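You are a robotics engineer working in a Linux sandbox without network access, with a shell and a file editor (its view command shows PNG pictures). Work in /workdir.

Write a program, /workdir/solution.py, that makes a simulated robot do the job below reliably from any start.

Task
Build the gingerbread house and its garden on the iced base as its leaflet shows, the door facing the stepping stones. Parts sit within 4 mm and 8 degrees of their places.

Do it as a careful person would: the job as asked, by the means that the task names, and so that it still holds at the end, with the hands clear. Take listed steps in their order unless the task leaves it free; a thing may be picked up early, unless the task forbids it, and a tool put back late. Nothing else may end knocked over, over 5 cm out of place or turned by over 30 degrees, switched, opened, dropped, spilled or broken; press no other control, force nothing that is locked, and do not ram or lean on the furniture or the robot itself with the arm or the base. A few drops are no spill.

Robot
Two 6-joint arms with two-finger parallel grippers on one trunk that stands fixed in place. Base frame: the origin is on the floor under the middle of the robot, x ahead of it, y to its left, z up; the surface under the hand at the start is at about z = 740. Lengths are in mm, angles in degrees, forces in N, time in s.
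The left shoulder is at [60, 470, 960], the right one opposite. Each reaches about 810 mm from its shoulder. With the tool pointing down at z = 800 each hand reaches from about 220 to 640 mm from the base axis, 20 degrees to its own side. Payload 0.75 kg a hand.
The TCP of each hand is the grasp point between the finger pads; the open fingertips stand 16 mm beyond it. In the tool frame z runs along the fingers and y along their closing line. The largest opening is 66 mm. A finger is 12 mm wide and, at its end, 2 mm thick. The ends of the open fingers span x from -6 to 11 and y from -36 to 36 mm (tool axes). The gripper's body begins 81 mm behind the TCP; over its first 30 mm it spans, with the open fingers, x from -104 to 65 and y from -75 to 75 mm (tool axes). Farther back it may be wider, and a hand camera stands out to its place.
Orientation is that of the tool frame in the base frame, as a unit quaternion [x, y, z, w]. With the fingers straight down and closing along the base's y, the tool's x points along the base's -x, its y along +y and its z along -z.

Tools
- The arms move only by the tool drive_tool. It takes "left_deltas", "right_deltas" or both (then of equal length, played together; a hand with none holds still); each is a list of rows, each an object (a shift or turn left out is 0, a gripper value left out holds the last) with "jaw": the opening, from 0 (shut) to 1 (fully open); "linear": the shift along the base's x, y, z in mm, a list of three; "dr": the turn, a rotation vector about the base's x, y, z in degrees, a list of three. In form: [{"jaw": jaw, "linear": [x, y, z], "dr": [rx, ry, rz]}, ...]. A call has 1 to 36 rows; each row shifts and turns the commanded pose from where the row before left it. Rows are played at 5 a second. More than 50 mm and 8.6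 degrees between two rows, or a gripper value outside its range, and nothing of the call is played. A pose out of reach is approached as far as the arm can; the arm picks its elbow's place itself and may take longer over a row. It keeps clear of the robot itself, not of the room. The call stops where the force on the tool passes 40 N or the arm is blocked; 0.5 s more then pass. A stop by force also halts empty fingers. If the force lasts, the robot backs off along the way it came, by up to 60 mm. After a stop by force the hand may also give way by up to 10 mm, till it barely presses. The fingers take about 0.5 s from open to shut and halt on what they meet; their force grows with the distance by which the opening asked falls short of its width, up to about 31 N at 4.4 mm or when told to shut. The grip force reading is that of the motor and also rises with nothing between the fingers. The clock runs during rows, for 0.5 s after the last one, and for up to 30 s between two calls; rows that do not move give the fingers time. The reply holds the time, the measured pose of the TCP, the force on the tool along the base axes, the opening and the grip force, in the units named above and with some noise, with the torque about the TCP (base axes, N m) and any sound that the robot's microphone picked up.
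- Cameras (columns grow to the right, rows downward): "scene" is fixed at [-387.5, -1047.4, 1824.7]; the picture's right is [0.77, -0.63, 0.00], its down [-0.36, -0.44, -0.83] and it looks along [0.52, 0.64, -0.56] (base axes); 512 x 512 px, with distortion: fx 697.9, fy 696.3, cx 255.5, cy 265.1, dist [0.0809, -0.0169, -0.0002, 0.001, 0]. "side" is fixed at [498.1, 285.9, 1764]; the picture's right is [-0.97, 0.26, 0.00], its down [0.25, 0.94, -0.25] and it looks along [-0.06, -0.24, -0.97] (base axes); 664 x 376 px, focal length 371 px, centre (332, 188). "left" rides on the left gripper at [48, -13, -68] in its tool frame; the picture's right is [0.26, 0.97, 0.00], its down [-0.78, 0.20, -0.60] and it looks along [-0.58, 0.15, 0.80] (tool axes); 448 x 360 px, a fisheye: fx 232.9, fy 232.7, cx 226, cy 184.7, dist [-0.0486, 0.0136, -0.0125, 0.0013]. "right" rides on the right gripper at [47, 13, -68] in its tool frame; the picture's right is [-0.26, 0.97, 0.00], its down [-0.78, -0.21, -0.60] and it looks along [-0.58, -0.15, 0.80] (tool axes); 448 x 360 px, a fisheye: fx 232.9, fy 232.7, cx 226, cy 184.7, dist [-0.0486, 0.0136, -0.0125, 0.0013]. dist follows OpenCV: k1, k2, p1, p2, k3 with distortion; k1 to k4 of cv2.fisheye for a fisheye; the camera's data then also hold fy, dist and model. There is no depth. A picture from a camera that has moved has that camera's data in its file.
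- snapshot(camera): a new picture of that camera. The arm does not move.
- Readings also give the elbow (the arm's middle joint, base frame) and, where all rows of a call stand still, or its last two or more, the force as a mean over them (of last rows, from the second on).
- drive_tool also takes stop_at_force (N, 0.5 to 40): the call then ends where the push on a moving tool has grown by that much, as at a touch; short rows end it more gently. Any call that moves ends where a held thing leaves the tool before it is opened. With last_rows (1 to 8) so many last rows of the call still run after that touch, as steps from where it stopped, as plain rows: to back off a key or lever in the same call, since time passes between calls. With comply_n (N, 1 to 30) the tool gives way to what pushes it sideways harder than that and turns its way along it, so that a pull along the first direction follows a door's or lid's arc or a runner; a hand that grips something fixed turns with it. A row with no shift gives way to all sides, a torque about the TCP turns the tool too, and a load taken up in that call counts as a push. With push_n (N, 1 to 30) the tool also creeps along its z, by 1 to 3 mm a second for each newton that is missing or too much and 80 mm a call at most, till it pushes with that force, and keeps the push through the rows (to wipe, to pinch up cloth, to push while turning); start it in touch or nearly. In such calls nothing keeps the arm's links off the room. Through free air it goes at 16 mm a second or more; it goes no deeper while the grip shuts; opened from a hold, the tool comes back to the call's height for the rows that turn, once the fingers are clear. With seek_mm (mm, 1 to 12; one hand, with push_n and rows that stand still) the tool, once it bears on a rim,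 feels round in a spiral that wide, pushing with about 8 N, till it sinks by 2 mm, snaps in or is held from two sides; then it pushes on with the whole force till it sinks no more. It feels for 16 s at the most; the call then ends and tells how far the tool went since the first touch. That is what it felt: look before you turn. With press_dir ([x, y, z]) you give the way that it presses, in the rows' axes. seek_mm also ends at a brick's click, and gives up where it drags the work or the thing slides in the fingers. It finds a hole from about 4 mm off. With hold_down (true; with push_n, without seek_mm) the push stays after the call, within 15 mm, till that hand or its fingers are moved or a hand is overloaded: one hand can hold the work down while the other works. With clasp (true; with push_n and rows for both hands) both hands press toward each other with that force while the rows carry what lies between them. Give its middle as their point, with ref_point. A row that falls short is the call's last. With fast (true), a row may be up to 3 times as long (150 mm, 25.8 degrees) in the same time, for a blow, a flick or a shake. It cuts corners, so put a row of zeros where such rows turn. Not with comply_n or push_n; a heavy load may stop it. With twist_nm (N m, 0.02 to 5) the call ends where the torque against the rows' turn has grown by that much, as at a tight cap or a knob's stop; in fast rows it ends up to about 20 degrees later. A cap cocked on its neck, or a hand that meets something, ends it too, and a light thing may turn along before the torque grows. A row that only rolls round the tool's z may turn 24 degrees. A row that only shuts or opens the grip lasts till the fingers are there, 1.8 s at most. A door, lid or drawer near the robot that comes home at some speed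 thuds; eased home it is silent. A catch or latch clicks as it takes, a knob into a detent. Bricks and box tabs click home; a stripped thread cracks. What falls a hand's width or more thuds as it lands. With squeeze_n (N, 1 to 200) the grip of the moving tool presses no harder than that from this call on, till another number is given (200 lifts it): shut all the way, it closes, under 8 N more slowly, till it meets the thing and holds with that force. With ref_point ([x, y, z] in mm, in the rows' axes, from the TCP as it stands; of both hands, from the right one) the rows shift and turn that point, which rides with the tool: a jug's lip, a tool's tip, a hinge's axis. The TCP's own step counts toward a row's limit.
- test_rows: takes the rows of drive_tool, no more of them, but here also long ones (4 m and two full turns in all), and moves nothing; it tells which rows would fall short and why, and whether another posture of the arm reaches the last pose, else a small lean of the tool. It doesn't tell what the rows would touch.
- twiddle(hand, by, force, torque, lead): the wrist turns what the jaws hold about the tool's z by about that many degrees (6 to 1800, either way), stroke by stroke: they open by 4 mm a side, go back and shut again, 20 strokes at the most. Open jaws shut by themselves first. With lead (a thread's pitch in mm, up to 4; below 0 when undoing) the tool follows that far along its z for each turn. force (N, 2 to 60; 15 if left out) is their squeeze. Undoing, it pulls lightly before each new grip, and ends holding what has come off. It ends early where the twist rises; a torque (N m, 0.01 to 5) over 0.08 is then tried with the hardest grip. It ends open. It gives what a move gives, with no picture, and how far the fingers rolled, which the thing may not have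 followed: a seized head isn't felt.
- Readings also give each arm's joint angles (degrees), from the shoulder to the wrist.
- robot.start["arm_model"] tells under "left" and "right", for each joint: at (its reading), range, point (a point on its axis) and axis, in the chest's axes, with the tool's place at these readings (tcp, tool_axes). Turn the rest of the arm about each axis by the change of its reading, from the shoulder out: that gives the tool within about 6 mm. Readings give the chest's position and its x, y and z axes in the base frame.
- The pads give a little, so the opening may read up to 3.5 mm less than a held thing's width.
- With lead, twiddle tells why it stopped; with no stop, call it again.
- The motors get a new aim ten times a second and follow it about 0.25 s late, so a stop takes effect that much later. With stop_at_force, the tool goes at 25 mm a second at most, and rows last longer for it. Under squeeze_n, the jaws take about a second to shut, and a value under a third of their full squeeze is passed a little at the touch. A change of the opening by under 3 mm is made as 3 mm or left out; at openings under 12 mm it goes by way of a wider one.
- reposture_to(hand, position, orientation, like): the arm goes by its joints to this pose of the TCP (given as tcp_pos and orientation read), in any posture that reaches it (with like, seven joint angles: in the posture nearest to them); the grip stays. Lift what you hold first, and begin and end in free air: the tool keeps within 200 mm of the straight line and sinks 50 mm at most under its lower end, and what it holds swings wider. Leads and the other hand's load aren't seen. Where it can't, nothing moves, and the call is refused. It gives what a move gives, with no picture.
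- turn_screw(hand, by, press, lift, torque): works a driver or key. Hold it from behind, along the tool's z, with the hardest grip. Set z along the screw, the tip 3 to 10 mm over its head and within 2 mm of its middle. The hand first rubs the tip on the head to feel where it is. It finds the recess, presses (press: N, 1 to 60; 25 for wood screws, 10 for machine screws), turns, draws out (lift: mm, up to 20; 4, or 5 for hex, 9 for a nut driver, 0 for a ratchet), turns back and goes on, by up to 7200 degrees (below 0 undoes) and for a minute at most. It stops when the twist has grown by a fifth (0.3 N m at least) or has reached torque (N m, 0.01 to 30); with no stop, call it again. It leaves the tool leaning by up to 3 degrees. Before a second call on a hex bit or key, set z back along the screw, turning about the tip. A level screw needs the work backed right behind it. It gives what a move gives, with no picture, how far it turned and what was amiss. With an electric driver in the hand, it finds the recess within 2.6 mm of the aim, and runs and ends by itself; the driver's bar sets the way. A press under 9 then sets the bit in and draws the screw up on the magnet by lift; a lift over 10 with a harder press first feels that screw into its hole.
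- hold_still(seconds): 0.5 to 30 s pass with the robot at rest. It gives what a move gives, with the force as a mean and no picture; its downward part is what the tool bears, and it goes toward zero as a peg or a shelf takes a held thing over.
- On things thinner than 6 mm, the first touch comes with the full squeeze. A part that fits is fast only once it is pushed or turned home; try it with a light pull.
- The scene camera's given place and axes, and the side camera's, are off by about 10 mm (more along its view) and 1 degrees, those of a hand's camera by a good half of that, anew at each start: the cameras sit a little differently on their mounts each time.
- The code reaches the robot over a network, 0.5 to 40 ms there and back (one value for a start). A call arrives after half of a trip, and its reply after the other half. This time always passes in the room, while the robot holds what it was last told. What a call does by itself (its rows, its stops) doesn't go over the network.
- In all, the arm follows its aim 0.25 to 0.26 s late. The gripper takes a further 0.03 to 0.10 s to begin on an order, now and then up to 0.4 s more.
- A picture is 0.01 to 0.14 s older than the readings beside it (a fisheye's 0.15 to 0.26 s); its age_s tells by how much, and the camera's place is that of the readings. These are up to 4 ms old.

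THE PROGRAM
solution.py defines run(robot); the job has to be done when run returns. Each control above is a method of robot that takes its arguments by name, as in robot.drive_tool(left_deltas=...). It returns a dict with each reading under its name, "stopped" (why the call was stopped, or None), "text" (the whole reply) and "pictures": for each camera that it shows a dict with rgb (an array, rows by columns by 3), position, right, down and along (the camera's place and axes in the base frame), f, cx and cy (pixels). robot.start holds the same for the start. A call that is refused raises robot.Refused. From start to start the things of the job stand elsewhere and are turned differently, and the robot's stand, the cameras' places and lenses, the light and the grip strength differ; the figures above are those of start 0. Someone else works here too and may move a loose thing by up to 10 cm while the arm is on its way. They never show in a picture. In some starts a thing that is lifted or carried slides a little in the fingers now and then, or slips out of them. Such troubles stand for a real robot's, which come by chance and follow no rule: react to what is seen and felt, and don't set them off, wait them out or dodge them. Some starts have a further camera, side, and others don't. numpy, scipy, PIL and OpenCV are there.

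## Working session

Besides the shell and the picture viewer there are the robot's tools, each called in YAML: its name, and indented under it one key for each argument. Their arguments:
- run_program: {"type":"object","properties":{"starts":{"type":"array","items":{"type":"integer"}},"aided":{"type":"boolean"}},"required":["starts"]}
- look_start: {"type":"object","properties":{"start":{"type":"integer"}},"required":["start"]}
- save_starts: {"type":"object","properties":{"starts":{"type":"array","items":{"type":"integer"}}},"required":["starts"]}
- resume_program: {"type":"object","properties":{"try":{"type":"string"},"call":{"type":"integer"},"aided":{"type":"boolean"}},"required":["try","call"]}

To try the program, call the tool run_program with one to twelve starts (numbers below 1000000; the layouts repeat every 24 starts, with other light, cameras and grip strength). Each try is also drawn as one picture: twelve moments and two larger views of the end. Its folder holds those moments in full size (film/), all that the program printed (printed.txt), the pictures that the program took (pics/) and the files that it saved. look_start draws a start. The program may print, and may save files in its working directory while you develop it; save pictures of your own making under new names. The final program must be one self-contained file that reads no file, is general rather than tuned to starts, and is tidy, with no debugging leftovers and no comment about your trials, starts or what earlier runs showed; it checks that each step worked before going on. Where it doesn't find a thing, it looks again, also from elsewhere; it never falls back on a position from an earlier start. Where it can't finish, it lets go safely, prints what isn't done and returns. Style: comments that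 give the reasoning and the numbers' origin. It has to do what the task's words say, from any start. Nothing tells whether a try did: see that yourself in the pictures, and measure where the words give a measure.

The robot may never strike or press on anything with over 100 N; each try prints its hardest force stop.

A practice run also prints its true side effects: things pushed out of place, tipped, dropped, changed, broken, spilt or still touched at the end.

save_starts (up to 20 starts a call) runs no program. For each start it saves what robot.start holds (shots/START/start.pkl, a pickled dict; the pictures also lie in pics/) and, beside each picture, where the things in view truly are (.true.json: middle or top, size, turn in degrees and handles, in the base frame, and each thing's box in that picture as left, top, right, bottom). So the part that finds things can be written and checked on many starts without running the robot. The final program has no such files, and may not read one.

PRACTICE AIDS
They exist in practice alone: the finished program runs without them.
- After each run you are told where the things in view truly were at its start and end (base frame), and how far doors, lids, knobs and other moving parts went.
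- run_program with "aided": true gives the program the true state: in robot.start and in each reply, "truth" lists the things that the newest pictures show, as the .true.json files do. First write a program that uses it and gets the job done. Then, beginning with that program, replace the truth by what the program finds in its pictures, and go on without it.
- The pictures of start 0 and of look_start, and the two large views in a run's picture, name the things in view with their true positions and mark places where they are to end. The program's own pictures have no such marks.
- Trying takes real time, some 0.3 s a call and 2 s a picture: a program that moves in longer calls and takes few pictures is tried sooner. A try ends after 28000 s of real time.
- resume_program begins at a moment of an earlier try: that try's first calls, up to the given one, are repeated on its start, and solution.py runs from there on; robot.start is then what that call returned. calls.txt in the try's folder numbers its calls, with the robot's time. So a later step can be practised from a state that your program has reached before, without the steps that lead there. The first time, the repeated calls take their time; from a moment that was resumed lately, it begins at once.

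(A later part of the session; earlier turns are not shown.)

```bash
cd /workdir; cat src/f_arm.py src/g_bench.py src/h_calibrate.py
```

```text
# ---------------------------------------------------------------------------------------------
# One arm
# ---------------------------------------------------------------------------------------------

class Arm(Chain):
    """Drives the true tool pose: the joint readings plus `zero`, which calibration finds."""
    # Measured against the readings: a joint sticks till its order leads it by STICK degrees, and
    # gives way by one degree under STIFF N mm.
    STICK = np.array([0.1, 0.55, 0.3, 0.15, 0.18, 0.1])
    STIFF = np.array([750.0, 4600.0, 4000.0, 175.0, 650.0, 180.0])

    def __init__(self, robot, name):
        super().__init__(name)
        self.robot, self.name = robot, name
        self.zero, self.trim = np.zeros(6), np.zeros(6)
        self.load, self.hold = None, None   # the thing in the hand, and its pose in the tool frame
        self.width = 0.0   # of that thing, between the pads
        self.claim = None   # postures that the other arm has to keep out of
        self.read(robot.start)
        picture = robot.start['pictures'][name]
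        camera = shift(*picture['position'])
        camera[:3, :3] = Rotation.from_matrix(
            np.transpose([picture[axis] for axis in ('right', 'down', 'along')])).as_matrix()
        self.mount = self.given_mount = inverse(self.pose) @ camera
        self.home = shift(300, -300 * self.sign, 1000) @ aim(35 * self.sign)
        self.order, self.adrift = self.pose, True

    def read(self, reply):
        """The joint angles come rounded to 0.1 degrees; the tool's reading sharpens them."""
        q = np.delete(reply[f'{self.name}_joint angles'], 2)
        tool = shift(*reply[f'{self.name}_tcp_pos'])
        tool[:3, :3] = Rotation.from_quat(reply[f'{self.name}_orientation']).as_matrix()
        self.reading = q + np.linalg.lstsq(
            np.vstack([np.eye(6), self.jacobian(q)]),
            np.r_[np.zeros(6), difference(self.forward(q), tool)], rcond=None)[0]
        self.gap = reply[f'{self.name}_finger_gap']
        if self.load:
            self.load.pose = self.pose @ self.hold

    @property
    def q(self):
        return self.reading + self.zero

    @property
    def pose(self):
        return self.forward(self.q)

    def balls(self, q=None, gap=None, loaded=True):
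        """The hand, the forearm and the load as balls in the room, for one or many postures."""
        frames = self.links(self.q if q is None else q)
        hand = hand_balls(self.gap if gap is None else gap)
        if self.load and loaded:
            hand = np.vstack([hand, carried(self.hold, PART_BALLS[self.load.kind])])
        return np.concatenate([carried(frames[-1], hand), carried(frames[2], FOREARM_BALLS)], -2)

    def reserved(self):
        """The balls where the arm is, and where it has said that it is about to go."""
        postures = self.q if self.claim is None else np.vstack([self.q, self.claim])
        return self.balls(postures).reshape(-1, 4)

    def check_load(self):
        if self.load and self.gap < max(self.width - 6, 1.5):
            self.load = None
            raise Trouble(f'the {self.name} hand has lost its load')

    def take_up(self):
        """After a stop the commanded pose is unknown; an absolute move on the spot settles it."""
        try:
            self.read(self.robot.reposture_to(
                hand=self.name, position=self.order[:3, 3].tolist(),
                orientation=Rotation.from_matrix(self.order[:3, :3]).as_quat().tolist(),
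                like=np.insert(self.reading, 2, 0).tolist()))
            self.adrift = False
        except self.robot.Refused:
            pass   # too near the other hand: the feedback bridges the offset till next time

    def play(self, orders, gap=None, **options):
        """Send poses (as the robot reads them) as rows."""
        rows = []
        for order in orders:
            step, self.order = difference(self.order, order), order
            count = int(max(norm(step[:3]) / 49, norm(step[3:]) / 8.5)) + 1
            row = {'linear': (step[:3] / count).tolist(), 'dr': (step[3:] / count).tolist()}
            rows += [row if gap is None else {**row, 'jaw': min(gap / OPEN, 1.0)}] * count
        for first in range(0, len(rows), 36):
            reply = self.robot.drive_tool(**{f'{self.name}_deltas': rows[first:first + 36]},
                                          **options)
            self.read(reply)
            if reply['stopped']:
                self.order, self.adrift = self.forward(self.reading), True
            self.check_load()
            if reply['stopped']:
                raise Trouble(f'the {self.name} arm was stopped: {reply["stopped"]}')

    def order_for(self, q, lead=0.0):
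        """The order that holds the joints at q, where shoulder and elbow sag under the arm."""
        frames = self.links(q)
        levers = [norm(frames[-1][..., :2, 3] + 3 * frames[4][..., :2, 3]
                       - 4 * frames[k][..., :2, 3]) / 4 for k in (1, 2)]
        sag = np.multiply.outer(levers[0], [0, -0.002, 0, 0, 0, 0])
        sag += np.multiply.outer(levers[1], [0, 0, -0.0014, 0, 0, 0])
        return self.forward(q - self.zero + sag + self.trim + lead)

    def follow(self, path, gap=None):
        """Go through joint postures, one a row, leading each joint by its friction."""
        steps = np.diff(np.vstack([self.q, path]), axis=0)
        orders = list(self.order_for(path, self.STICK * np.tanh(steps / 0.08)))
        # The last row takes the lead off again, or the joints would creep on.
        self.play(orders + [orders[-1], self.order_for(path[-1])], gap)

    def straight(self, pose, pace):
        """Postures along the straight line to a pose, `pace` mm a row and slower at its end."""
        step = difference(self.pose, pose)
        rows = max(norm(step[:3]) / pace, norm(step[3:]) / min(pace, 7.0))
        return self.solve(np.array([moved(self.pose, step * share) for share in eased(rows)]))

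    def glide(self, pose, pace=10.0, gap=None):
        self.follow(self.straight(pose, pace), gap)

    def settle(self, pose, within=1.2):
        """Feed the remaining error back, a few times at most."""
        goal = self.solve(pose)
        for _ in range(4):
            error = difference(self.pose, pose)
            if norm(error[:3]) < within and norm(error[3:]) < 0.7 * within:
                return
            self.trim += 0.45 * np.clip(goal - self.q, -1, 1)
            self.follow(goal[None])

    def grip(self, gap, squeeze=200):
        self.play([self.order] * 3, gap, squeeze_n=squeeze)


def eased(rows):
    """Shares of a way that takes `rows` rows at full speed, with a soft start and a softer end."""
    speeds = np.r_[0.4, 0.75, np.ones(int(max(np.ceil(rows - 2.4), 0))), 0.7, 0.4, 0.15]
    speeds = speeds if rows > 1.2 else np.array([0.5, 0.5, 0.2])
    return np.cumsum(speeds) / speeds.sum()


# ---------------------------------------------------------------------------------------------
# The bench: what stands where, and how the arms get about without touching it
# ---------------------------------------------------------------------------------------------

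def ball_gaps(a, b):
    """The least gap between each cloud of balls in a and the one cloud b."""
    squares = (a[..., None, :3] ** 2).sum(-1) + (b[:, :3] ** 2).sum(-1) - 2 * a[..., :3] @ b[:, :3].T
    return (np.sqrt(np.maximum(squares, 0)) - a[..., 3:] - b[:, 3]).min((-1, -2))


def gap_to(balls, things):
    """The least gap between each cloud of balls and these things, as far as it is under 30 mm."""
    points, gaps = balls[..., :3], np.full(balls.shape[:-2], 30.0)
    low, high = points.reshape(-1, 3).min(0) - 70, points.reshape(-1, 3).max(0) + 70
    for thing in things:
        if norm(thing.centre - np.clip(thing.centre, low, high)) < norm(thing.size):
            gaps = np.minimum(gaps, (thing.distance(points) - balls[..., 3]).min(-1))
    return gaps


def from_side(way, weight=0.06):
    """A wish for Bench.post: to be seen from that direction."""
    return lambda ways, _: weight * angle_between(ways, way)


class Bench:
    ROOMY = 22.0   # the gap kept on free moves: the arm strays up to 10 mm from its path

    def __init__(self, robot):
        self.robot = robot
        self.arms = [Arm(robot, name) for name in ('left', 'right')]
        self.things = []
        self.base = self.rack = None
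        # Till the table is surveyed: keep over the tallest part, and short of a leaning leaflet.
        self.floor, self.far_end, self.left_end = TABLE + 115, 650.0, np.inf
        self.balance = {arm: np.ones(3, np.float32) for arm in self.arms}

    def other(self, arm):
        return self.arms[arm is self.arms[0]]

    def standing(self, *but):
        """The things that are in no hand."""
        loads = [arm.load for arm in self.arms]
        return [thing for thing in self.things if thing not in but and thing not in loads]

    def clearance(self, balls, things):
        """The least gap between each cloud of balls and the room with these things in it."""
        x, y, z = np.moveaxis(balls[..., :3], -1, 0)
        gaps = np.minimum(z - self.floor, np.maximum(x - 170, z - 835))   # the robot's platform
        gaps = np.minimum(gaps, np.hypot(x - 20, y) - 60)                 # and its post
        gaps = np.minimum(gaps, 0.9 * (self.far_end - x) + 0.42 * (z - TABLE))
        # To the left of the rack stands someone else's work, up to 80 mm high.
        beside = np.maximum(self.left_end - y, 310 - x)
        gaps = np.minimum(gaps, np.maximum(beside, z - TABLE - 80))
        return np.minimum((gaps - balls[..., 3]).min(-1), gap_to(balls, things))

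    def room_for(self, arm, q, gap=None, mind_other=True):
        """The gap that an arm would have in each posture, from the room and the other arm."""
        balls = arm.balls(q, gap)
        gaps = self.clearance(balls, self.standing())
        return np.minimum(gaps, ball_gaps(balls, self.other(arm).reserved())) if mind_other else gaps

    def detours(self, arm, goal):
        """Lists of postures through which a way may lead, the plainest first."""
        def off(pose, up, back):
            return [arm.solve(arm.lifted(pose @ shift(z=-back), up))] if up or back else []

        ends = [(0, 0), (50, 0), (0, 50), (110, 0), (50, 70)]
        for first, last in sorted(itertools.product(ends, ends), key=np.sum):
            yield off(arm.pose, *first) + off(goal, *last)
        random = np.random.default_rng(0)
        for spread in np.linspace(0, 1, 24):
            first, last = (off(pose, random.uniform(10, 90), random.uniform(0, 70))[0]
                           for pose in (arm.pose, goal))
            middle = (first + last) / 2 + random.normal(size=6) * 25 * spread
            middle[:3] += (arm.solve(arm.home) - middle)[:3] * random.uniform(0.3, 1)
            yield [first, np.clip(middle, JOINT_LOW, JOINT_HIGH), last]

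    def way(self, arm, goal, gap, roomy):
        """Joint postures, one a row, that lead to the goal pose clear of everything, or None.

        Near its ends, where it is slow, a way may be as tight as those ends are.
        """
        start, end = arm.q, arm.solve(goal)
        width = max(arm.gap, gap or 0)
        tight = self.room_for(arm, np.array([start, end]), width) - 2.5
        for corners in self.detours(arm, goal):
            corners = np.array([start, *corners, end])
            fine = np.vstack([np.linspace(a, b, int(np.abs(b - a).max() / 2) + 2)[:-1]
                              for a, b in zip(corners[:-1], corners[1:])] + [end])
            poses = arm.forward(fine)
            shifts = norm(np.diff(poses[:, :3, 3], axis=0))
            turns = np.degrees(norm(np.diff(poses[:, :3, :3], axis=0).reshape(-1, 9)) / np.sqrt(2))
            gone = np.r_[0, np.cumsum(np.maximum(shifts, 2 * turns))]
            leeway = 0.25 * np.maximum(np.array([gone, gone[-1] - gone]) - 45, 0)
            needed = np.minimum(roomy, (tight[:, None] + leeway).min(0))
            if all((self.room_for(arm, fine[k::5], width) >= needed[k::5]).all()
                   for k in (0, 2, 4) if k < len(fine)):
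                pace = np.interp(needed[1:], (6, self.ROOMY), (0.3, 1))
                rows = np.max([shifts / 44, turns / 7.6, np.abs(np.diff(fine, axis=0)).max(1) / 10],
                              axis=0)
                rows = np.r_[0, np.cumsum(rows / pace + 1e-6)]
                at = eased(rows[-1]) * rows[-1]
                return np.transpose([np.interp(at, rows, joint) for joint in fine.T])
        return None

    def travel(self, arm, goal, gap=None, shoo=True, must=True):
        """A free move. The other arm goes home first if it is in the way and may be shooed."""
        other = self.other(arm)
        if arm.adrift and self.room_for(arm, arm.q) > self.ROOMY:
            arm.take_up()
        crowded = shoo and ball_gaps(arm.balls(arm.solve(goal), gap), other.balls()) < self.ROOMY
        path = None if crowded else self.way(arm, goal, gap, self.ROOMY)
        if path is None and shoo:
            with contextlib.suppress(Trouble):
                self.send_home(other)
            path = self.way(arm, goal, gap, self.ROOMY)
        if path is None and must:
            path = self.way(arm, goal, gap, self.ROOMY / 2)
        if path is not None:
            arm.trim *= 0.6   # what was learnt at one spot holds only in part at the next
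            arm.follow(path, gap)
        elif must:
            raise Trouble(f'no free way for the {arm.name} arm')
        return path is not None

    def send_home(self, arm):
        if norm(difference(arm.pose, arm.home)) > 25:
            self.travel(arm, arm.home, shoo=False)

    def snap(self, arm):
        """A picture from where the arm stands. The still row first brings fresh readings."""
        arm.play([arm.order])
        picture = self.robot.snapshot(camera=arm.name)['pictures'][arm.name]
        hands = np.vstack([arm.balls(loaded=False)[:2 * len(FINGER)],
                           self.other(arm).balls(loaded=False)])
        view = View(picture, arm.pose @ arm.mount, hands)
        view.balance = self.balance[arm]
        return view

    def look(self, *args, **options):
        return self.snap(self.post(*args, **options))

    def post(self, spots, arms=None, distances=(170, 220, 280), wish=from_side(Z), but=(), shoo=True):
        """Send an empty hand to the best place from which its camera sees these points.

        `wish` adds a cost, in seconds of travel, for each way to the eye and its posture.
        """
        spots = np.reshape(spots, (-1, 3))
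        distance, slope, bearing, roll = grid(distances, (5, 20, 35, 50, 65, 80), span(0, 330, 30),
                                              span(0, 330, 30))
        # The fingers fill the picture's lower half, so the middle goes 16 degrees above its axis.
        cameras = (shift(*spots.mean(0)) @ turn(2, bearing) @ turn(1, slope) @ shift(z=distance)
                   @ turn(0, 180) @ turn(2, roll) @ turn(0, -16))
        offers = []
        for arm in arms or [arm for arm in self.arms if not arm.load]:
            poses = cameras @ inverse(arm.mount)
            index = np.flatnonzero(arm.slack(poses) > 5)
            q = arm.solve(poses[index])
            costs = np.abs(q - arm.q).max(1) / 45 + (distance[index] - distances[0]) / 25
            costs += wish(unit(cameras[index, :3, 3] - spots.mean(0)), q)
            offers += [(cost, i, self.arms.index(arm), poses[i], False)
                       for cost, i in zip(costs, index)]
        # Each offer is weighed roughly, then with what hides the points, then tried.
        heapq.heapify(offers)
        things, sight, tries = [t for t in self.things if t not in but], {}, 0
        while offers and tries < 14:
            cost, i, side, pose, weighed = heapq.heappop(offers)
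            arm = self.arms[side]
            q, blockers = arm.solve(pose), self.other(arm).balls(loaded=False)
            if not weighed:
                if (side, i // 12) not in sight:
                    sight[side, i // 12] = in_sight(cameras[i, :3, 3], spots, blockers, things).mean()
                if sight[side, i // 12] > 0.15 and self.room_for(arm, q, OPEN, not shoo) > self.ROOMY:
                    crowded = ball_gaps(arm.balls(q, OPEN), blockers) < self.ROOMY
                    cost += 8 * (1 - sight[side, i // 12]) + 3 * crowded
                    heapq.heappush(offers, (cost, i, side, pose, True))
            elif self.travel(arm, pose, OPEN, shoo, must=False):
                return arm
            else:
                tries += 1
        raise Trouble('no place to look from')


# ---------------------------------------------------------------------------------------------
# Calibration on the iced base
# ---------------------------------------------------------------------------------------------

class Calibration:
    """Finds each arm's joint offsets and camera mount from many views of the base.

    The task gives the tool as 2 to 6 degrees off its readings and a hand camera as some
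    millimetres and half a degree off its mount; DOUBT shares that out over the twelve unknowns.
    """
    DOUBT = np.array([1.2, 0.5, 0.5, 2.5, 1.5, 2.5, 4.0, 4.0, 8.0, 0.6, 0.6, 0.6])
    SCATTER = np.array([0.3, 0.3, 0.3, 0.06, 0.06, 0.06])   # of a pose, due to the readings

    def __init__(self, arms):
        self.arms, self.sightings, self.values = arms, [], np.zeros(25)
        self.moves = [0]   # the sightings before which the base has been moved

    def add(self, arm, view, fit):
        """Take in one fit of the base, update the arms and return the base's pose."""
        weights = np.linalg.cholesky(np.linalg.inv(
            np.linalg.inv(fit.information + 1e-3 * np.eye(6)) + np.diag(self.SCATTER ** 2))).T
        self.sightings.append((self.arms.index(arm), arm.reading, weights, fit.pose,
                               inverse(fit.pose) @ view.pose))
        worst, result = self.solve(self.moves)
        if worst > 6:   # someone has moved the base: find out when
            splits = [self.moves + [k] for k in range(self.moves[-1] + 1, len(self.sightings))]
            for moves in splits:
                trial = self.solve(moves)[1]
                if trial.cost < result.cost - 15:
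                    result, self.moves = trial, moves
        self.values = result.x[:25]
        for each, values in zip(self.arms, self.values[:24].reshape(2, 12)):
            each.zero, each.mount = values[:6], each.given_mount @ nudge(values[6:])
        return flat(*result.x[-3:], TABLE + self.values[24])

    def base_moved(self):
        self.moves = sorted({*self.moves, len(self.sightings)})

    def solve(self, moves):
        side, readings, weights, rough, seen = (np.array(a) for a in zip(*self.sightings))
        stay = np.searchsorted(moves, np.arange(len(side)), 'right') - 1

        def errors(values):
            cameras = np.zeros((len(side), 4, 4))
            for k, (arm, own) in enumerate(zip(self.arms, values[:24].reshape(2, 12))):
                cameras[side == k] = (arm.forward(readings[side == k] + own[:6])
                                      @ arm.given_mount @ nudge(own[6:]))
            places = flat(*values[25:].reshape(-1, 3)[stay].T, TABLE + values[24])
            off = seen @ inverse(cameras) @ places
            turns = np.degrees(off[:, [2, 0, 1], [1, 2, 0]] - off[:, [1, 2, 0], [2, 0, 1]]) / 2
            misfit = np.einsum('nij,nj->ni', weights, np.c_[off[:, :3, 3], turns])
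            return np.r_[values[:25] / np.r_[self.DOUBT, self.DOUBT, 1.0], misfit.ravel()]

        first = np.c_[rough[moves, :2, 3], yaw_of(rough[moves])]
        result = least_squares(errors, np.r_[self.values, first.ravel()], method='lm')
        return np.abs(result.fun).max(), result
```

```bash
cd /workdir; cat src/i_survey.py src/j_grasps.py
```

```text
# ---------------------------------------------------------------------------------------------
# Finding things
# ---------------------------------------------------------------------------------------------

class Surveyor(Bench):
    """The bench, with the means to find out what stands where."""
    # Points to look at so that the pictures cover all of the table that the arms can reach.
    LOOKOUTS = [(500, -40), (290, -40), (660, -130), (660, -360), (470, -230), (480, -420),
                (280, -330), (280, 180), (430, 290), (610, 270)]

    def __init__(self, robot):
        super().__init__(robot)
        self.calibration = Calibration(self.arms)

    def base_in(self, view):
        """The base's pose in one view, free in all six ways: the camera's own errors go in too."""
        others = self.standing(self.base) + [arm.load for arm in self.arms if arm.load]
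        if self.base:
            fit = Fit('base', self.base.pose, [view], [4, 4, 3, 1, 1, 1.5], others)
            if fit.match > 0.75 and fit.count > 60:
                return fit
        fits = [Fit('base', pose, [view], [8, 8, 12, 4, 4, 2])
                for pose in sweep('base', flat(0, 0, 0), [view])]
        fits = [fit for fit in fits if fit.match > 0.7 and fit.count > 90]
        return max(fits, key=lambda fit: fit.match * fit.count, default=None)

    def calibrate(self, rounds):
        """Look at the base from postures as unlike each other as may be."""
        for arm in self.arms:
            seen, lookouts = [], itertools.cycle([(520, -30), (480, 90), (520, -130), (360, 0)])

            def unlike(ways, q):
                apart = [norm((q - earlier) * [1.5, 1.5, 1, 1, 1, 0.5]) for earlier in seen]
                steep = angle_between(ways, Z)
                return np.maximum(steep - 35, 0) / 4 - (np.min(apart, 0) / 12 if seen else 0)

            fit = self.base
            for _ in range(rounds + 5):
                spot = np.r_[self.base.centre[:2] if fit else next(lookouts), TABLE + BASE_TOP + 1]
                view = self.look(spot, [arm], (215, 260, 340) if fit else (300, 380), unlike)
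                fit = self.base_in(view)
                if fit:
                    seen.append(arm.q)
                    self.place_base(self.calibration.add(arm, view, fit))
                    self.weigh_colours(arm, view, fit)
                if len(seen) == rounds:
                    break
            else:
                raise Trouble('the iced base was not found')

    def weigh_colours(self, arm, view, fit):
        """The icing is white: it tells the camera's colour cast."""
        x, y = grid(span(-120, 120, 12), span(-84, 84, 12))
        points = apply(fit.pose, np.c_[x, y, 0 * x + BASE_TOP])
        pixels = view.project(points[view.shows(points, self.standing(self.base))])
        rgb = sample(view.rgb, pixels[None])[0]
        rgb = rgb[(rgb.max(1) < 250) & (rgb[:, 2] > np.median(rgb[:, 2]) - 15)]
        if len(rgb) > 20:
            self.balance[arm] = (self.balance[arm] + np.median(rgb[:, 1:2] / rgb, axis=0)) / 2

    def place_base(self, pose):
        if not self.base:
            self.base = Thing('base', pose)
            self.things.append(self.base)
        for thing in self.things:
            if thing.seat is not None:
                thing.pose = pose @ thing.seat
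        self.base.pose = pose

    def fit(self, kind, guess, views, but=(), loose=1.0):
        """Fit a thing that rests on something: it slides and turns more than it tips or rises."""
        pivot, spread = shift(*Thing(kind, guess).centre), [3, 3, 1, 1.5, 1.5, 3]
        if kind in PLATES and guess[2, 2] > 0.9:   # in a slot
            pivot, spread = guess, [3, 1, 0.7, 3, 1, 1.5]
        elif kind == 'lollipop':
            pivot, spread = shift(*guess[:3, 3]), [3, 3, 2, 6, 6, 6]
        elif kind not in RESTS:
            spread = [3, 3, 0.2, 0.03, 0.03, 2]
        others = [thing for thing in self.things if thing not in but]
        return Fit(kind, guess, views, loose * np.array(spread), others, pivot)

    def survey(self):
        """Find the kit's holders and all its parts."""
        views = self.overview()
        guesses = flat(*grid(span(730, 930, 4), span(-150, 250, 4)), 0)   # it faces the robot
        self.add('leaflet', guesses[[agreements('leaflet', guesses, views, 3).argmax()]], views)
        rough = sweep('rack', flat(0, 0, 0), views, self.things, 1)[0]
        inward = rough[:3, 0] * -np.sign(rough[0, 0])
        views += [self.look(rough[:3, 3] - depth * inward + 50 * Z, distances=(200, 240, 280),
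                            wish=from_side(Z + lean * inward, 0.4))
                  for depth, lean in ((-110, 1.1), (-60, 0.6), (20, 0.6), (100, 0.6))]
        # One slot looks like the next, so only the rack's ends tell where its middle is.
        self.rack = self.add('rack', rough @ shift(span(-82, 82, 41)), views[-4:])
        self.far_end, self.left_end = np.inf, self.rack.centre[1] + 125
        self.add('block', sweep('block', flat(0, 0, 0), views, self.things, 3,
                                self.resting_on(False, 30)), views)
        missing = [kind for kind, _ in PARTS]
        for fit in self.racked(PLATES, views):
            if fit.thing.kind in missing and self.vacant(fit.thing):
                missing.remove(fit.thing.kind)
                self.things.append(fit.thing)
        for kind in sorted(missing, key=lambda kind: kind == 'stem'):   # the faintest comes last
            self.things.append(Thing(kind, self.search(kind, views)))
        self.floor = TABLE

    def overview(self):
        return [self.look([*spot, TABLE + 20], distances=(260, 300, 340)) for spot in self.LOOKOUTS]

    def add(self, kind, guesses, views):
        fits = [self.fit(kind, guess, views) for guess in guesses]
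        if not fits or max(fit.match for fit in fits) < 0.25:
            raise Trouble(f'the {kind} was not found')
        self.things.append(max(fits, key=lambda fit: fit.match).thing)
        return self.things[-1]

    def resting_on(self, holder, margin=4.0):
        """Tells where something can lie: on the bare table, or else on a holder's bare top."""
        def allowed(ground):
            low, high = (ground * [1, 1, 0] + (TABLE + height) * Z for height in (3, 24))
            if holder:
                taken = [t.distance(high, margin) < margin for t in self.things if t.kind in RESTS]
                return ~np.any(taken, axis=0) & np.any(
                    [t.distance(low, 0.1) <= 0 for t in self.things if t.kind in HOLDERS], axis=0)
            return np.all([t.distance(low, margin) >= margin for t in self.things]
                          + [ground[..., 1] < self.left_end], axis=0)
        return allowed

    def racked(self, kinds, views):
        """Fits of plates that stand in the rack's slots, best first."""
        views, fits = sorted(views, key=lambda view: norm(view.eye - self.rack.centre))[:5], []
        for kind, slot in itertools.product(kinds, RACK_SLOTS):
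            room = 100 - SOLIDS[kind][0].size[0]
            places, leans = grid(span(-room, room, 2.5), (-6, 0, 6))
            poses = self.rack.pose @ flat(slot, places, 90, 5) @ turn(0, leans)
            scores = agreements(kind, poses, views, 2)
            while scores.max() > 12:
                best = scores.argmax()
                scores[np.abs(places - places[best]) < (105 - room) * 1.2] = 0
                fits.append(self.fit(kind, poses[best], views))
        # A third of the samples find some edge by chance; what counts is how many more do.
        return sorted((fit for fit in fits if fit.match > 0.35),
                      key=lambda fit: (0.35 - fit.match) * fit.count)

    def lying(self, kind, views):
        """Batches of poses at which a part may lie, the likeliest ways of lying first."""
        for holder in (True, False) if kind in ('cap', 'candy stick') else (False, True):
            level, allowed = TABLE + 19 * holder, self.resting_on(holder)
            for rest in RESTS[kind]:
                yield sweep(kind, raised(rest, level), views, self.things, 4, allowed)
            if kind == 'lollipop':   # over an edge or leaning in the block's hole: go by its ball
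                for height, lean in [(BALL_RADIUS, 75)] + [(30, 25)] * holder:
                    for ball in sweep(kind, shift(z=level + height), views, self.things, 1,
                                      allowed):
                        yield ball @ turn(2, span(0, 340, 20)) @ turn(0, lean)

    def search(self, kind, views):
        """The pose of a part of this kind that is not among the known things."""
        def nearest(spot):
            return [view for view in sorted(views, key=lambda view: norm(view.eye - spot))
                    if view.shows(spot[None])[0]][:3]

        batches = ([self.fit(kind, guess, nearest(Thing(kind, guess).centre)) for guess in batch]
                   for batch in self.lying(kind, views))
        for fits in itertools.chain([self.racked([kind], views)] if kind in PLATES else [], batches):
            fits = [fit for fit in fits if fit.match > 0.3 and self.vacant(fit.thing)]
            for fit in sorted(fits, key=lambda fit: -fit.match)[:2]:
                fit = self.confirm(fit)
                if fit:
                    return fit.pose
        raise Trouble(f'a {kind} was not found')

    def vacant(self, part):
        """Whether a part can be there without passing through a known one."""
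        points = apply(part.pose, PART_BALLS[part.kind][:, :3])
        return all((thing.distance(points) < 2.0).mean() < 0.2 for thing in self.things
                   if thing.kind not in HOLDERS)

    def confirm(self, fit):
        """Bear a fit out by a close look."""
        try:
            view = self.look(fit.thing.centre)
        except Trouble:
            return None
        fit = self.fit(fit.thing.kind, fit.pose, [view] + fit.views[:1])
        return fit if fit.match > 0.45 else None


# ---------------------------------------------------------------------------------------------
# The ways to hold each kind
# ---------------------------------------------------------------------------------------------

# The turns that leave a part looking the same.
SPINS = turn(2, span(0, 345, 15))
SYMMETRY = {kind: turn(2, [0, 180]) for kind in PLATES}
SYMMETRY.update({'roof': shift()[None], 'lollipop': SPINS, 'stem': SPINS, 'cap': SPINS,
                 'candy stick': np.vstack([SPINS, SPINS @ turn(0, 180)])})


def fingertips(past=0.0):
    """Turns a frame into a tool pose whose fingertips reach `past` beyond that frame's origin."""
    return shift(-TIP_X, 0, np.asarray(past) - TIP_Z)


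class Grasps:
    """Tool poses in a part's frame, with the part's width there and a cost for a poor hold.

    Each stands for all that its part's symmetry makes of it, as the hand cannot tell those apart.
    """

    def __init__(self, kind, *sets):
        tools, widths, costs = (np.concatenate(column) for column in zip(*sets))
        balls = carried(tools, hand_balls(widths + 6))
        free = (Thing(kind, shift()).distance(balls[..., :3], 20) - balls[..., 3]).min(-1) > 0.5
        self.kind, self.tools, self.widths, self.costs = kind, tools[free], widths[free], costs[free]

    def around(self, pose):
        """The tool poses at a part, by grasp and by symmetry."""
        return pose @ SYMMETRY[self.kind] @ self.tools[:, None]


def by_faces(solid):
    """A plate between the pads, from any side. Off its middle, a push turns it in the grip."""
    step = max(solid.size[0] / 4, 6.5)
    tilts = np.r_[span(-60, 60, 10), span(80, 280, 20)]
    x, z, tilt, roll = grid(step * np.arange(4), span(6, 2 * solid.size[2], 0.8 * step), tilts,
                            (0, 180))
    tools = shift(x, 0, z) @ aim(0, tilt, roll) @ fingertips()
    across, back = grid((-4, 0, 4), (1, 5, 9, 13, 17))
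    pad = apply(tools, np.c_[TIP_X + across, 0 * back, TIP_Z - back])
    inside = solid.planar(pad[..., 0], pad[..., 2]) < 0
    cover, root = inside.mean(1), apply(tools, [TIP_X, 0, TIP_Z - 30])
    keep = (cover > 0.55) & (inside[:, back < 6].mean(1) > 0.8)
    keep &= solid.planar(root[:, 0], root[:, 2]) > -3   # no deeper than the hand backs off
    costs = 4 * (1 - cover) + np.abs(pad[..., 0].mean(1)) / 12
    return tools[keep], np.full(keep.sum(), solid.thick), costs[keep]


def by_rim(solid):
    """A plate that has fallen flat, between two places on its rim that face each other."""
    points, normals = along(np.vstack([solid.outline, solid.outline[:1]]), 6)
    i, j = np.nonzero(norm(points[:, None] - points) > 0)
    line = points[i] - points[j]
    slant = np.maximum(angle_between(line, normals[i]), angle_between(-line, normals[j]))
    middle = (points[i] + points[j]) / 2
    costs = 6 + slant / 6 + norm(middle - solid.centre[::2]) / 10
    good = np.flatnonzero((slant < 24) & (norm(line) < OPEN - 5) & (middle[:, 0] >= 0)
                          & (solid.planar(*middle.T) < -2))
    pick, tilt = grid(good[np.argsort(costs[good])[:40]], (-30, -15, 0, 15, 30))
    past = solid.thick / 2 - 1 - TIP_HALF * np.abs(np.sin(np.radians(tilt)))
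    frames = shift(middle[pick, 0], 0, middle[pick, 1]) @ turn(0, 90)
    tools = frames @ aim(heading(line[pick]) - 90, tilt) @ fingertips(past)
    return (np.vstack([tools, tools @ shift(2 * TIP_X) @ turn(2, 180)]),
            np.tile(norm(line[pick]), 2), np.tile(costs[pick], 2))


def about_axis(width, heights, pasts, tilts, bearings=(0,), rolls=(0, 180), axis=(0, 0, 0)):
    """A round part, at these heights on its axis. The farther past that, the safer the hold."""
    height, past, bearing, tilt, roll = grid(heights, pasts, bearings, tilts, rolls)
    tools = shift(*axis[:2], height) @ aim(bearing, tilt, roll) @ fingertips(past)
    return tools, np.full(len(tools), width), 0.4 * (max(pasts) - past) + 0.02 * np.abs(height)


GRASPS = {kind: Grasps(kind, by_faces(SOLIDS[kind][0]), by_rim(SOLIDS[kind][0])) for kind in PLATES}
GRASPS.update({kind: Grasps(kind, about_axis(*how)) for kind, how in {
    'roof': (19.0, [17], [2, 5], [0, 10, 20, *span(30, 54, 4)], span(0, 345, 15), (0, 180), KNOB),
    'candy stick': (9.0, [0, -22], [1, 2.5, 4], span(40, 140, 10)),
    'lollipop': (23.0, [0], [4], span(0, 110, 5), [0], span(0, 345, 15)),
    'stem': (17.0, [18, 22], [3, 6], span(0, 130, 5)),
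    'cap': (28.0, [5], [1, 2, 3], [*span(0, 50, 5), *span(130, 180, 10)])}.items()})
```

```bash
cd /workdir; cat src/k_plan.py
```

```text
# ---------------------------------------------------------------------------------------------
# Planning: which hand takes a part and how, and where the holders must stand for that
# ---------------------------------------------------------------------------------------------
# Costs are in rough units of risk; an endless cost means that it cannot be done.

BACK = 42.0   # the hand comes and goes along its fingers from this far
HAND_OVER, RELAY = 6.0, 9.0
# How high over its seat a part can first catch on something: the depth of the slots and holes,
# the height of the walls and of the footed trees, the gables' hooks, the stem's pin.
ENTRY = {kind: SLOT_DEPTH for kind in RESTS}
ENTRY.update({'window gable': 51.0, 'door gable': 51.0, 'pointed tree': 57.0, 'cap': 9.6,
              'roof': 5.0, 'candy stick': 5.0})


def strain(arm, tools, rise=25.0):
    """The cost of working at tool poses, by how near the joints come to their limits."""
    costs = np.full(tools.shape[:-2], np.inf)
    steep = tools[..., 2, 2] < -0.4   # any flatter and the wrist would touch the table
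    tools = tools[steep]
    slack = np.min([arm.slack(poses) for poses in
                    (tools, tools @ shift(z=-BACK), raised(tools, rise))], axis=0)
    costs[steep] = np.where(slack > 0, 7 * np.exp(-slack / 12) + 2 + 2 * tools[:, 2, 2], np.inf)
    return costs


def crowding(tools, widths, things, clearance=gap_to):
    """The cost of working at tool poses, by how near the slightly opened hand comes to things.

    Fingertips may all but touch what a part lies on; the hand's body keeps 6 mm more.
    """
    balls = carried(tools, hand_balls(widths + 7))
    balls[..., -len(BODY):, 3] += 6
    gaps = clearance(balls, things) if len(tools) else np.zeros(0)
    return np.where(gaps > 0.3, 4 * np.exp(-gaps / 2.5), np.inf)


def best_pass(held, width, grasps, costs, able=True):
    """The cheapest grasp for the other hand that keeps clear of a hand at `held` on the part."""
    tools = grasps.around(shift())
    able = able & (angle_between(tools[..., :3, 2], held[:3, 2]) > 55)
    costs = np.where(able, costs[:, None], np.inf)
    giver = carried(held, hand_balls(width + 16))
    giver[-len(BODY):, 3] += 8
    order = np.argsort(costs, axis=None)[:min(np.isfinite(costs).sum(), 600)]
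    for batch in np.array_split(order, len(order) // 40 + 1) if len(order) else []:
        rows, columns = np.unravel_index(batch, costs.shape)
        gaps = ball_gaps(carried(tools[rows, columns], hand_balls(grasps.widths[rows] + 16)), giver)
        total = np.where(gaps > 3.5, costs[rows, columns] + 4 * np.exp(-gaps / 5), np.inf)
        if np.isfinite(total.min()):
            row, column = rows[total.argmin()], columns[total.argmin()]
            return total.min(), tools[row, column], grasps.widths[row]
    return np.inf, None, None


def swept(holder, step):
    """Points on a holder's rim all along a shift."""
    x, y = SOLIDS[holder.kind][0].size[:2]
    rim = along(np.array([(x, -y), (x, y), (-x, y), (-x, -y), (x, -y)]), 12)[0]
    rim = np.vstack([rim, np.transpose(grid((-x, x), (-y, y)))])
    rim = apply(holder.pose, np.insert(rim, 2, 3, axis=1))
    return rim + np.linspace(0, 1, int(norm(step) / 12) + 2)[:, None, None] * step


class Planner(Surveyor):
    def __init__(self, robot):
        super().__init__(robot)
        self.seatings = self.ways_to_seat()

    @staticmethod
    def ways_to_seat():
        """For each part of the leaflet: its grasps, in the base's frame, that the rest leaves free."""
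        built, seatings = [Thing('base', shift())], []
        for kind, seat in PARTS:
            grasps = GRASPS[kind]
            tools = grasps.around(seat)
            rows, columns = np.nonzero(tools[..., 2, 2] < -0.55)
            costs = crowding(tools[rows, columns], grasps.widths[rows], built) + grasps.costs[rows]
            keep = np.flatnonzero(costs < costs.min() + 4)
            keep = np.random.default_rng(0).permutation(keep)[:220]   # a sample tells enough
            seatings.append((rows[keep], tools[rows, columns][keep], costs[keep]))
            built.append(Thing(kind, seat))
        return seatings

    def loose(self, kind):
        return [thing for thing in self.standing() if thing.kind == kind and thing.seat is None]

    def effort(self, arm, tools, widths, but, rise=25.0):
        """The cost for an arm to work at tool poses among all standing things but one."""
        costs = strain(arm, tools, rise)
        able = np.isfinite(costs)
        costs[able] += crowding(tools[able], np.broadcast_to(widths, able.shape)[able],
                                self.standing(but), self.clearance)
        return costs

    def offers(self, arm, kind, pose, but=None, rise=25.0, extra=0.0):
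        """The costs, by grasp and symmetry, for an arm to hold a part at a pose."""
        grasps = GRASPS[kind]
        costs = np.outer(grasps.costs + extra, np.ones(len(SYMMETRY[kind])))
        rows = np.isfinite(costs[:, 0])
        costs[rows] += self.effort(arm, grasps.around(pose)[rows], grasps.widths[rows, None], but,
                                   rise)
        return costs

    def seat_costs(self, kind, seat):
        """For each arm, the cost of seating a part with each grasp."""
        return {arm: self.offers(arm, kind, self.base.pose @ seat, rise=ENTRY[kind] + 25).min(1)
                for arm in self.arms}

    def plan_pick(self, things, seat_costs):
        """The cheapest way to get one of these parts on its way: (thing, arm, grasp, width)."""
        best = (np.inf, None)
        for thing, arm in itertools.product(things, self.arms):
            grasps, costs = GRASPS[thing.kind], self.offers(arm, thing.kind, thing.pose, thing)
            tools = grasps.around(shift())[np.arange(len(costs)), costs.argmin(1)]
            costs, passed = costs.min(1), seat_costs[self.other(arm)]
            least = min(each.min() for each in seat_costs.values())
            totals = costs + np.minimum(seat_costs[arm], least + 25)   # or by some detour
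            for row in np.argsort(costs)[:160] if thing.kind in PLATES else []:
                if costs[row] + HAND_OVER + passed.min() >= min(totals.min(), best[0]):
                    break
                totals[row] = min(totals[row], costs[row] + HAND_OVER
                                  + best_pass(tools[row], grasps.widths[row], grasps, passed)[0])
            row = totals.argmin()
            if totals[row] < best[0]:
                best = totals[row], (thing, arm, tools[row], grasps.widths[row])
        return best[1]

    def plan_seating(self, arm, pose):
        """The cost of putting the load down at a pose, and the like pose that suits its hold best."""
        poses = pose @ SYMMETRY[arm.load.kind]
        costs = self.effort(arm, poses @ inverse(arm.hold), arm.width, None,
                            ENTRY[arm.load.kind] + 15)
        return costs.min(), poses[costs.argmin()]

    def plan_pass(self, arm, seat_costs, taker_only=False):
        """The other hand's grasp on the load: one that seats it, or else lets it be passed back."""
        grasps, held, taker = GRASPS[arm.load.kind], inverse(arm.hold), self.other(arm)
        able = True
        if taker_only:   # the load stays where it is
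            tools = grasps.around(arm.load.pose)
            able = np.minimum(taker.slack(tools), taker.slack(tools @ shift(z=-BACK - 15))) > 0
        _, tool, width = best_pass(held, arm.width, grasps, seat_costs[taker], able)
        costs = grasps.costs.copy()
        for _ in range(40 if tool is None else 0):
            _, tool, width = best_pass(held, arm.width, grasps, costs, able)
            if tool is None or best_pass(tool, width, grasps, seat_costs[arm])[1] is not None:
                break
            like = angle_between(grasps.around(shift())[..., :3, 2], tool[:3, 2]).min(1) < 5
            costs[like] = np.inf
        if tool is None:
            raise Trouble(f'the {arm.load.kind} cannot be passed on')
        return tool, width

    def plan_meeting(self, arm, grasp, width):
        """Where a hand holds its load out for the other's grasp: low, and not over the house."""
        taker = self.other(arm)
        x, y, z, bearing, tilt, roll = grid((270, 350, 430, 510), span(-180, 180, 90), (880, 940),
                                            span(15, 105, 30), (30, 50, 70, 90), span(0, 330, 30))
        gives = shift(x, y, z) @ aim(arm.sign * bearing, tilt, roll)
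        takes = gives @ arm.hold @ grasp
        slack = np.min([each.slack(poses @ shift(z=-back)) for back in (0, BACK + 15)
                        for each, poses in ((arm, gives), (taker, takes))], axis=0)
        costs = 7 * np.exp(-slack / 12) + (z - 880) / 60
        costs += 3 * (self.base.distance(np.c_[x, y, 0 * z + TABLE + 9], 30) < 30)
        costs += np.abs(arm.solve(gives) - arm.q).max(1) / 90
        for i in np.argsort(np.where(slack > 3, costs, np.inf))[:min((slack > 3).sum(), 400)]:
            giving = arm.balls(arm.solve(gives[i]))
            taking = taker.balls(taker.solve(takes[i] @ shift(z=[0, -BACK - 15])), width + 16)
            forearms = len(FOREARM_BALLS)
            if min(self.clearance(giving, self.standing()),
                   self.clearance(taking, self.standing()).min(),
                   ball_gaps(taking[:, -forearms:], giving).min(),
                   ball_gaps(taking, giving[-forearms:]).min()) > self.ROOMY + 5:
                return gives[i]
        raise Trouble('the hands have nowhere to meet')

    def plan_put_down(self, arm, seat_costs=None, keep_off=()):
        """A free spot for the load, from where it can be taken to its seat (if costs are given)."""
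        load = arm.load
        x, y = grid(span(220, 670, 30), span(-330, 480, 30))
        spots = np.c_[x, y, 0 * x + TABLE + 8]
        margin = (norm(load.size[:2]) if load.kind == 'roof' else norm(load.size)) + 20
        free = np.all([thing.distance(spots, margin) >= margin
                       for thing in self.standing() + list(keep_off)], axis=0)
        spots = spots[free & (y < self.left_end - margin)]
        takers = [each for each in self.arms if seat_costs and np.isfinite(seat_costs[each]).any()]
        far = [norm(spots - each.shoulder) for each in self.arms]
        remote = np.maximum(far[self.arms.index(arm)], np.min(
            [far[self.arms.index(each)] for each in takers or [arm]], axis=0))
        offers = []
        for spot in spots[np.argsort(np.abs(remote - 520))][:40]:
            for rest, yaw in itertools.product(RESTS[load.kind], span(0, 330, 30)):
                cost, pose = self.plan_seating(arm, flat(*spot[:2], yaw) @ rest)
                if np.isfinite(cost) and takers:
                    cost += min(self.offers(each, load.kind, pose, extra=seat_costs[each]).min()
                                for each in takers)
                if np.isfinite(cost):
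                    offers.append((cost + 3 * (rest is not RESTS[load.kind][0]), pose))
            if len(offers) > 25:
                break
        if not offers:
            raise Trouble(f'no free spot for the {load.kind}')
        return min(offers, key=lambda offer: offer[0])[1]

    def riders(self, holder):
        """The things that stand in or lie on a holder."""
        return [thing for thing in self.standing(holder) if thing.kind in RESTS
                and holder.distance(np.r_[thing.centre[:2], TABLE + 9][None], 1)[0] <= 0
                and thing.centre[2] > TABLE + 18]

    def in_the_way(self, holder, step, others):
        """The things that a holder would come too near on a shift."""
        rim, hits = swept(holder, step), []
        for thing in others:
            gaps = thing.distance(np.vstack([rim, rim + 11 * Z]), 30).min(1)
            if gaps.min() < (min(14.0, gaps[0] - 1.5) if thing.kind not in RESTS else 22.0):
                hits.append(thing)
        return hits

    def plan_site(self, holder, costs_at, keep_off=()):
        """The best shift for a holder, and the loose things that must first leave its way."""
        x, y = grid(span(-300, 60, 20), span(-160, 160, 20))
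        steps = np.c_[x, y, 0 * x]
        others = self.standing(holder, *self.riders(holder)) + list(keep_off)
        near, right, _ = swept(holder, 0 * Z)[0].min(0)
        # It stays clear of the robot's platform, of the table's end and of the work on the left.
        steps = steps[(x >= min(205 - near, 0)) & (y >= min(-330 - right, 0))
                      & (y <= max(self.left_end - 110 - holder.centre[1], 0))]
        hits = [self.in_the_way(holder, step, others) if norm(step) else [] for step in steps]
        able = [i for i, hit in enumerate(hits) if all(thing.kind in RESTS for thing in hit)]
        costs = costs_at(shift(*steps[able].T) @ holder.pose) + [
            RELAY * len(hits[i]) + norm(steps[i]) / 40 + 5 * (norm(steps[i]) > 0) for i in able]
        return steps[able[costs.argmin()]], hits[able[costs.argmin()]]

    def rack_costs(self):
        """Gives the cost, for poses of the rack, of taking its plates out. Any miss costs 100."""
        ways = []
        for thing in self.riders(self.rack):
            costs = np.repeat(GRASPS[thing.kind].costs, len(SYMMETRY[thing.kind]))
            tools = GRASPS[thing.kind].around(thing.pose).reshape(-1, 4, 4)
            widths = np.repeat(GRASPS[thing.kind].widths, len(SYMMETRY[thing.kind]))
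            steep = tools[:, 2, 2] < -0.6
            costs = costs[steep] + crowding(tools[steep], widths[steep], [self.rack])
            ways.append(inverse(self.rack.pose) @ tools[steep][costs < costs.min() + 1.5])
        return lambda poses: sum(
            np.minimum(strain(self.arms[0], poses[:, None] @ tools).min(1), 100) for tools in ways)

    def base_costs(self):
        """Gives the cost, for poses of the base, of building the rest. Any miss costs 100."""
        done = [thing.seat for thing in self.things if thing.seat is not None]
        jobs, left = [], {kind: itertools.cycle(self.loose(kind) or [None]) for kind in RESTS}
        for (kind, seat), seating in zip(PARTS, self.seatings):
            if not any(norm(seat[:3, 3] - other[:3, 3]) < 1 for other in done):
                thing = next(left[kind])
                picks = [strain(arm, GRASPS[kind].around(thing.pose)).min(1) if thing else
                         np.zeros(len(GRASPS[kind].costs)) for arm in self.arms]
                detour = min(np.min(picks), 7) + (HAND_OVER if kind in PLATES else RELAY + 6)
                jobs.append((ENTRY[kind] + 25, seating, np.minimum(picks, detour)))

        def costs_at(poses):
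            total = np.zeros(len(poses))
            for rise, (rows, tools, costs), picks in jobs:
                tools = poses[:, None] @ tools
                room = self.clearance(carried(tools, BODY[[0, 6, 9, 12]]), []) > 8
                total += np.min([np.where(room, strain(arm, tools, rise) + costs + pick[rows], 100)
                                 for arm, pick in zip(self.arms, picks)], axis=(0, 2)).clip(0, 100)
            return total
        return costs_at

    def plan_drag(self, holder, step):
        """The arm, and the pose in a free slot, with which to drag a holder by a step."""
        slots = SLOTS if holder is self.base else [(x, 0, 8.2, 186) for x in RACK_SLOTS]
        top = SOLIDS[holder.kind][-1].half[-1, 1]
        tools = []
        for x, y, length, width in slots:
            reach = max(length, width) / 2 - 13
            place, tilt, roll = grid(np.linspace(-reach, reach, int(reach / 5) + 1),
                                     span(-45, 45, 15), (0, 180))
            tools.append(flat(x, y, 90 * (width > length), top) @ shift(place) @ aim(0, tilt, roll))
        tools = holder.pose @ np.vstack(tools)
        # Pulled off its middle, a holder swings round; pushed from behind, it swerves.
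        lever = (tools[:, :3, 3] - holder.centre) @ np.transpose([unit(step), np.cross(Z, unit(step))])
        costs = np.abs(lever[:, 1]) / 6 + np.maximum(-lever[:, 0], 0) / 12
        tools, others = tools @ fingertips(), self.standing(holder)
        costs += crowding(raised(tools, -3), np.zeros(len(tools)), others, self.clearance)
        costs += crowding(moved(tools, step), np.zeros(len(tools)),
                          self.standing(holder, *self.riders(holder)), self.clearance)
        costs = np.array([costs + strain(arm, tools) + strain(arm, moved(tools, step))
                          for arm in self.arms])
        if not np.isfinite(costs.min()):
            raise Trouble(f'no slot of the {holder.kind} is in reach')
        side, best = np.unravel_index(costs.argmin(), costs.shape)
        return self.arms[side], tools[best]
```

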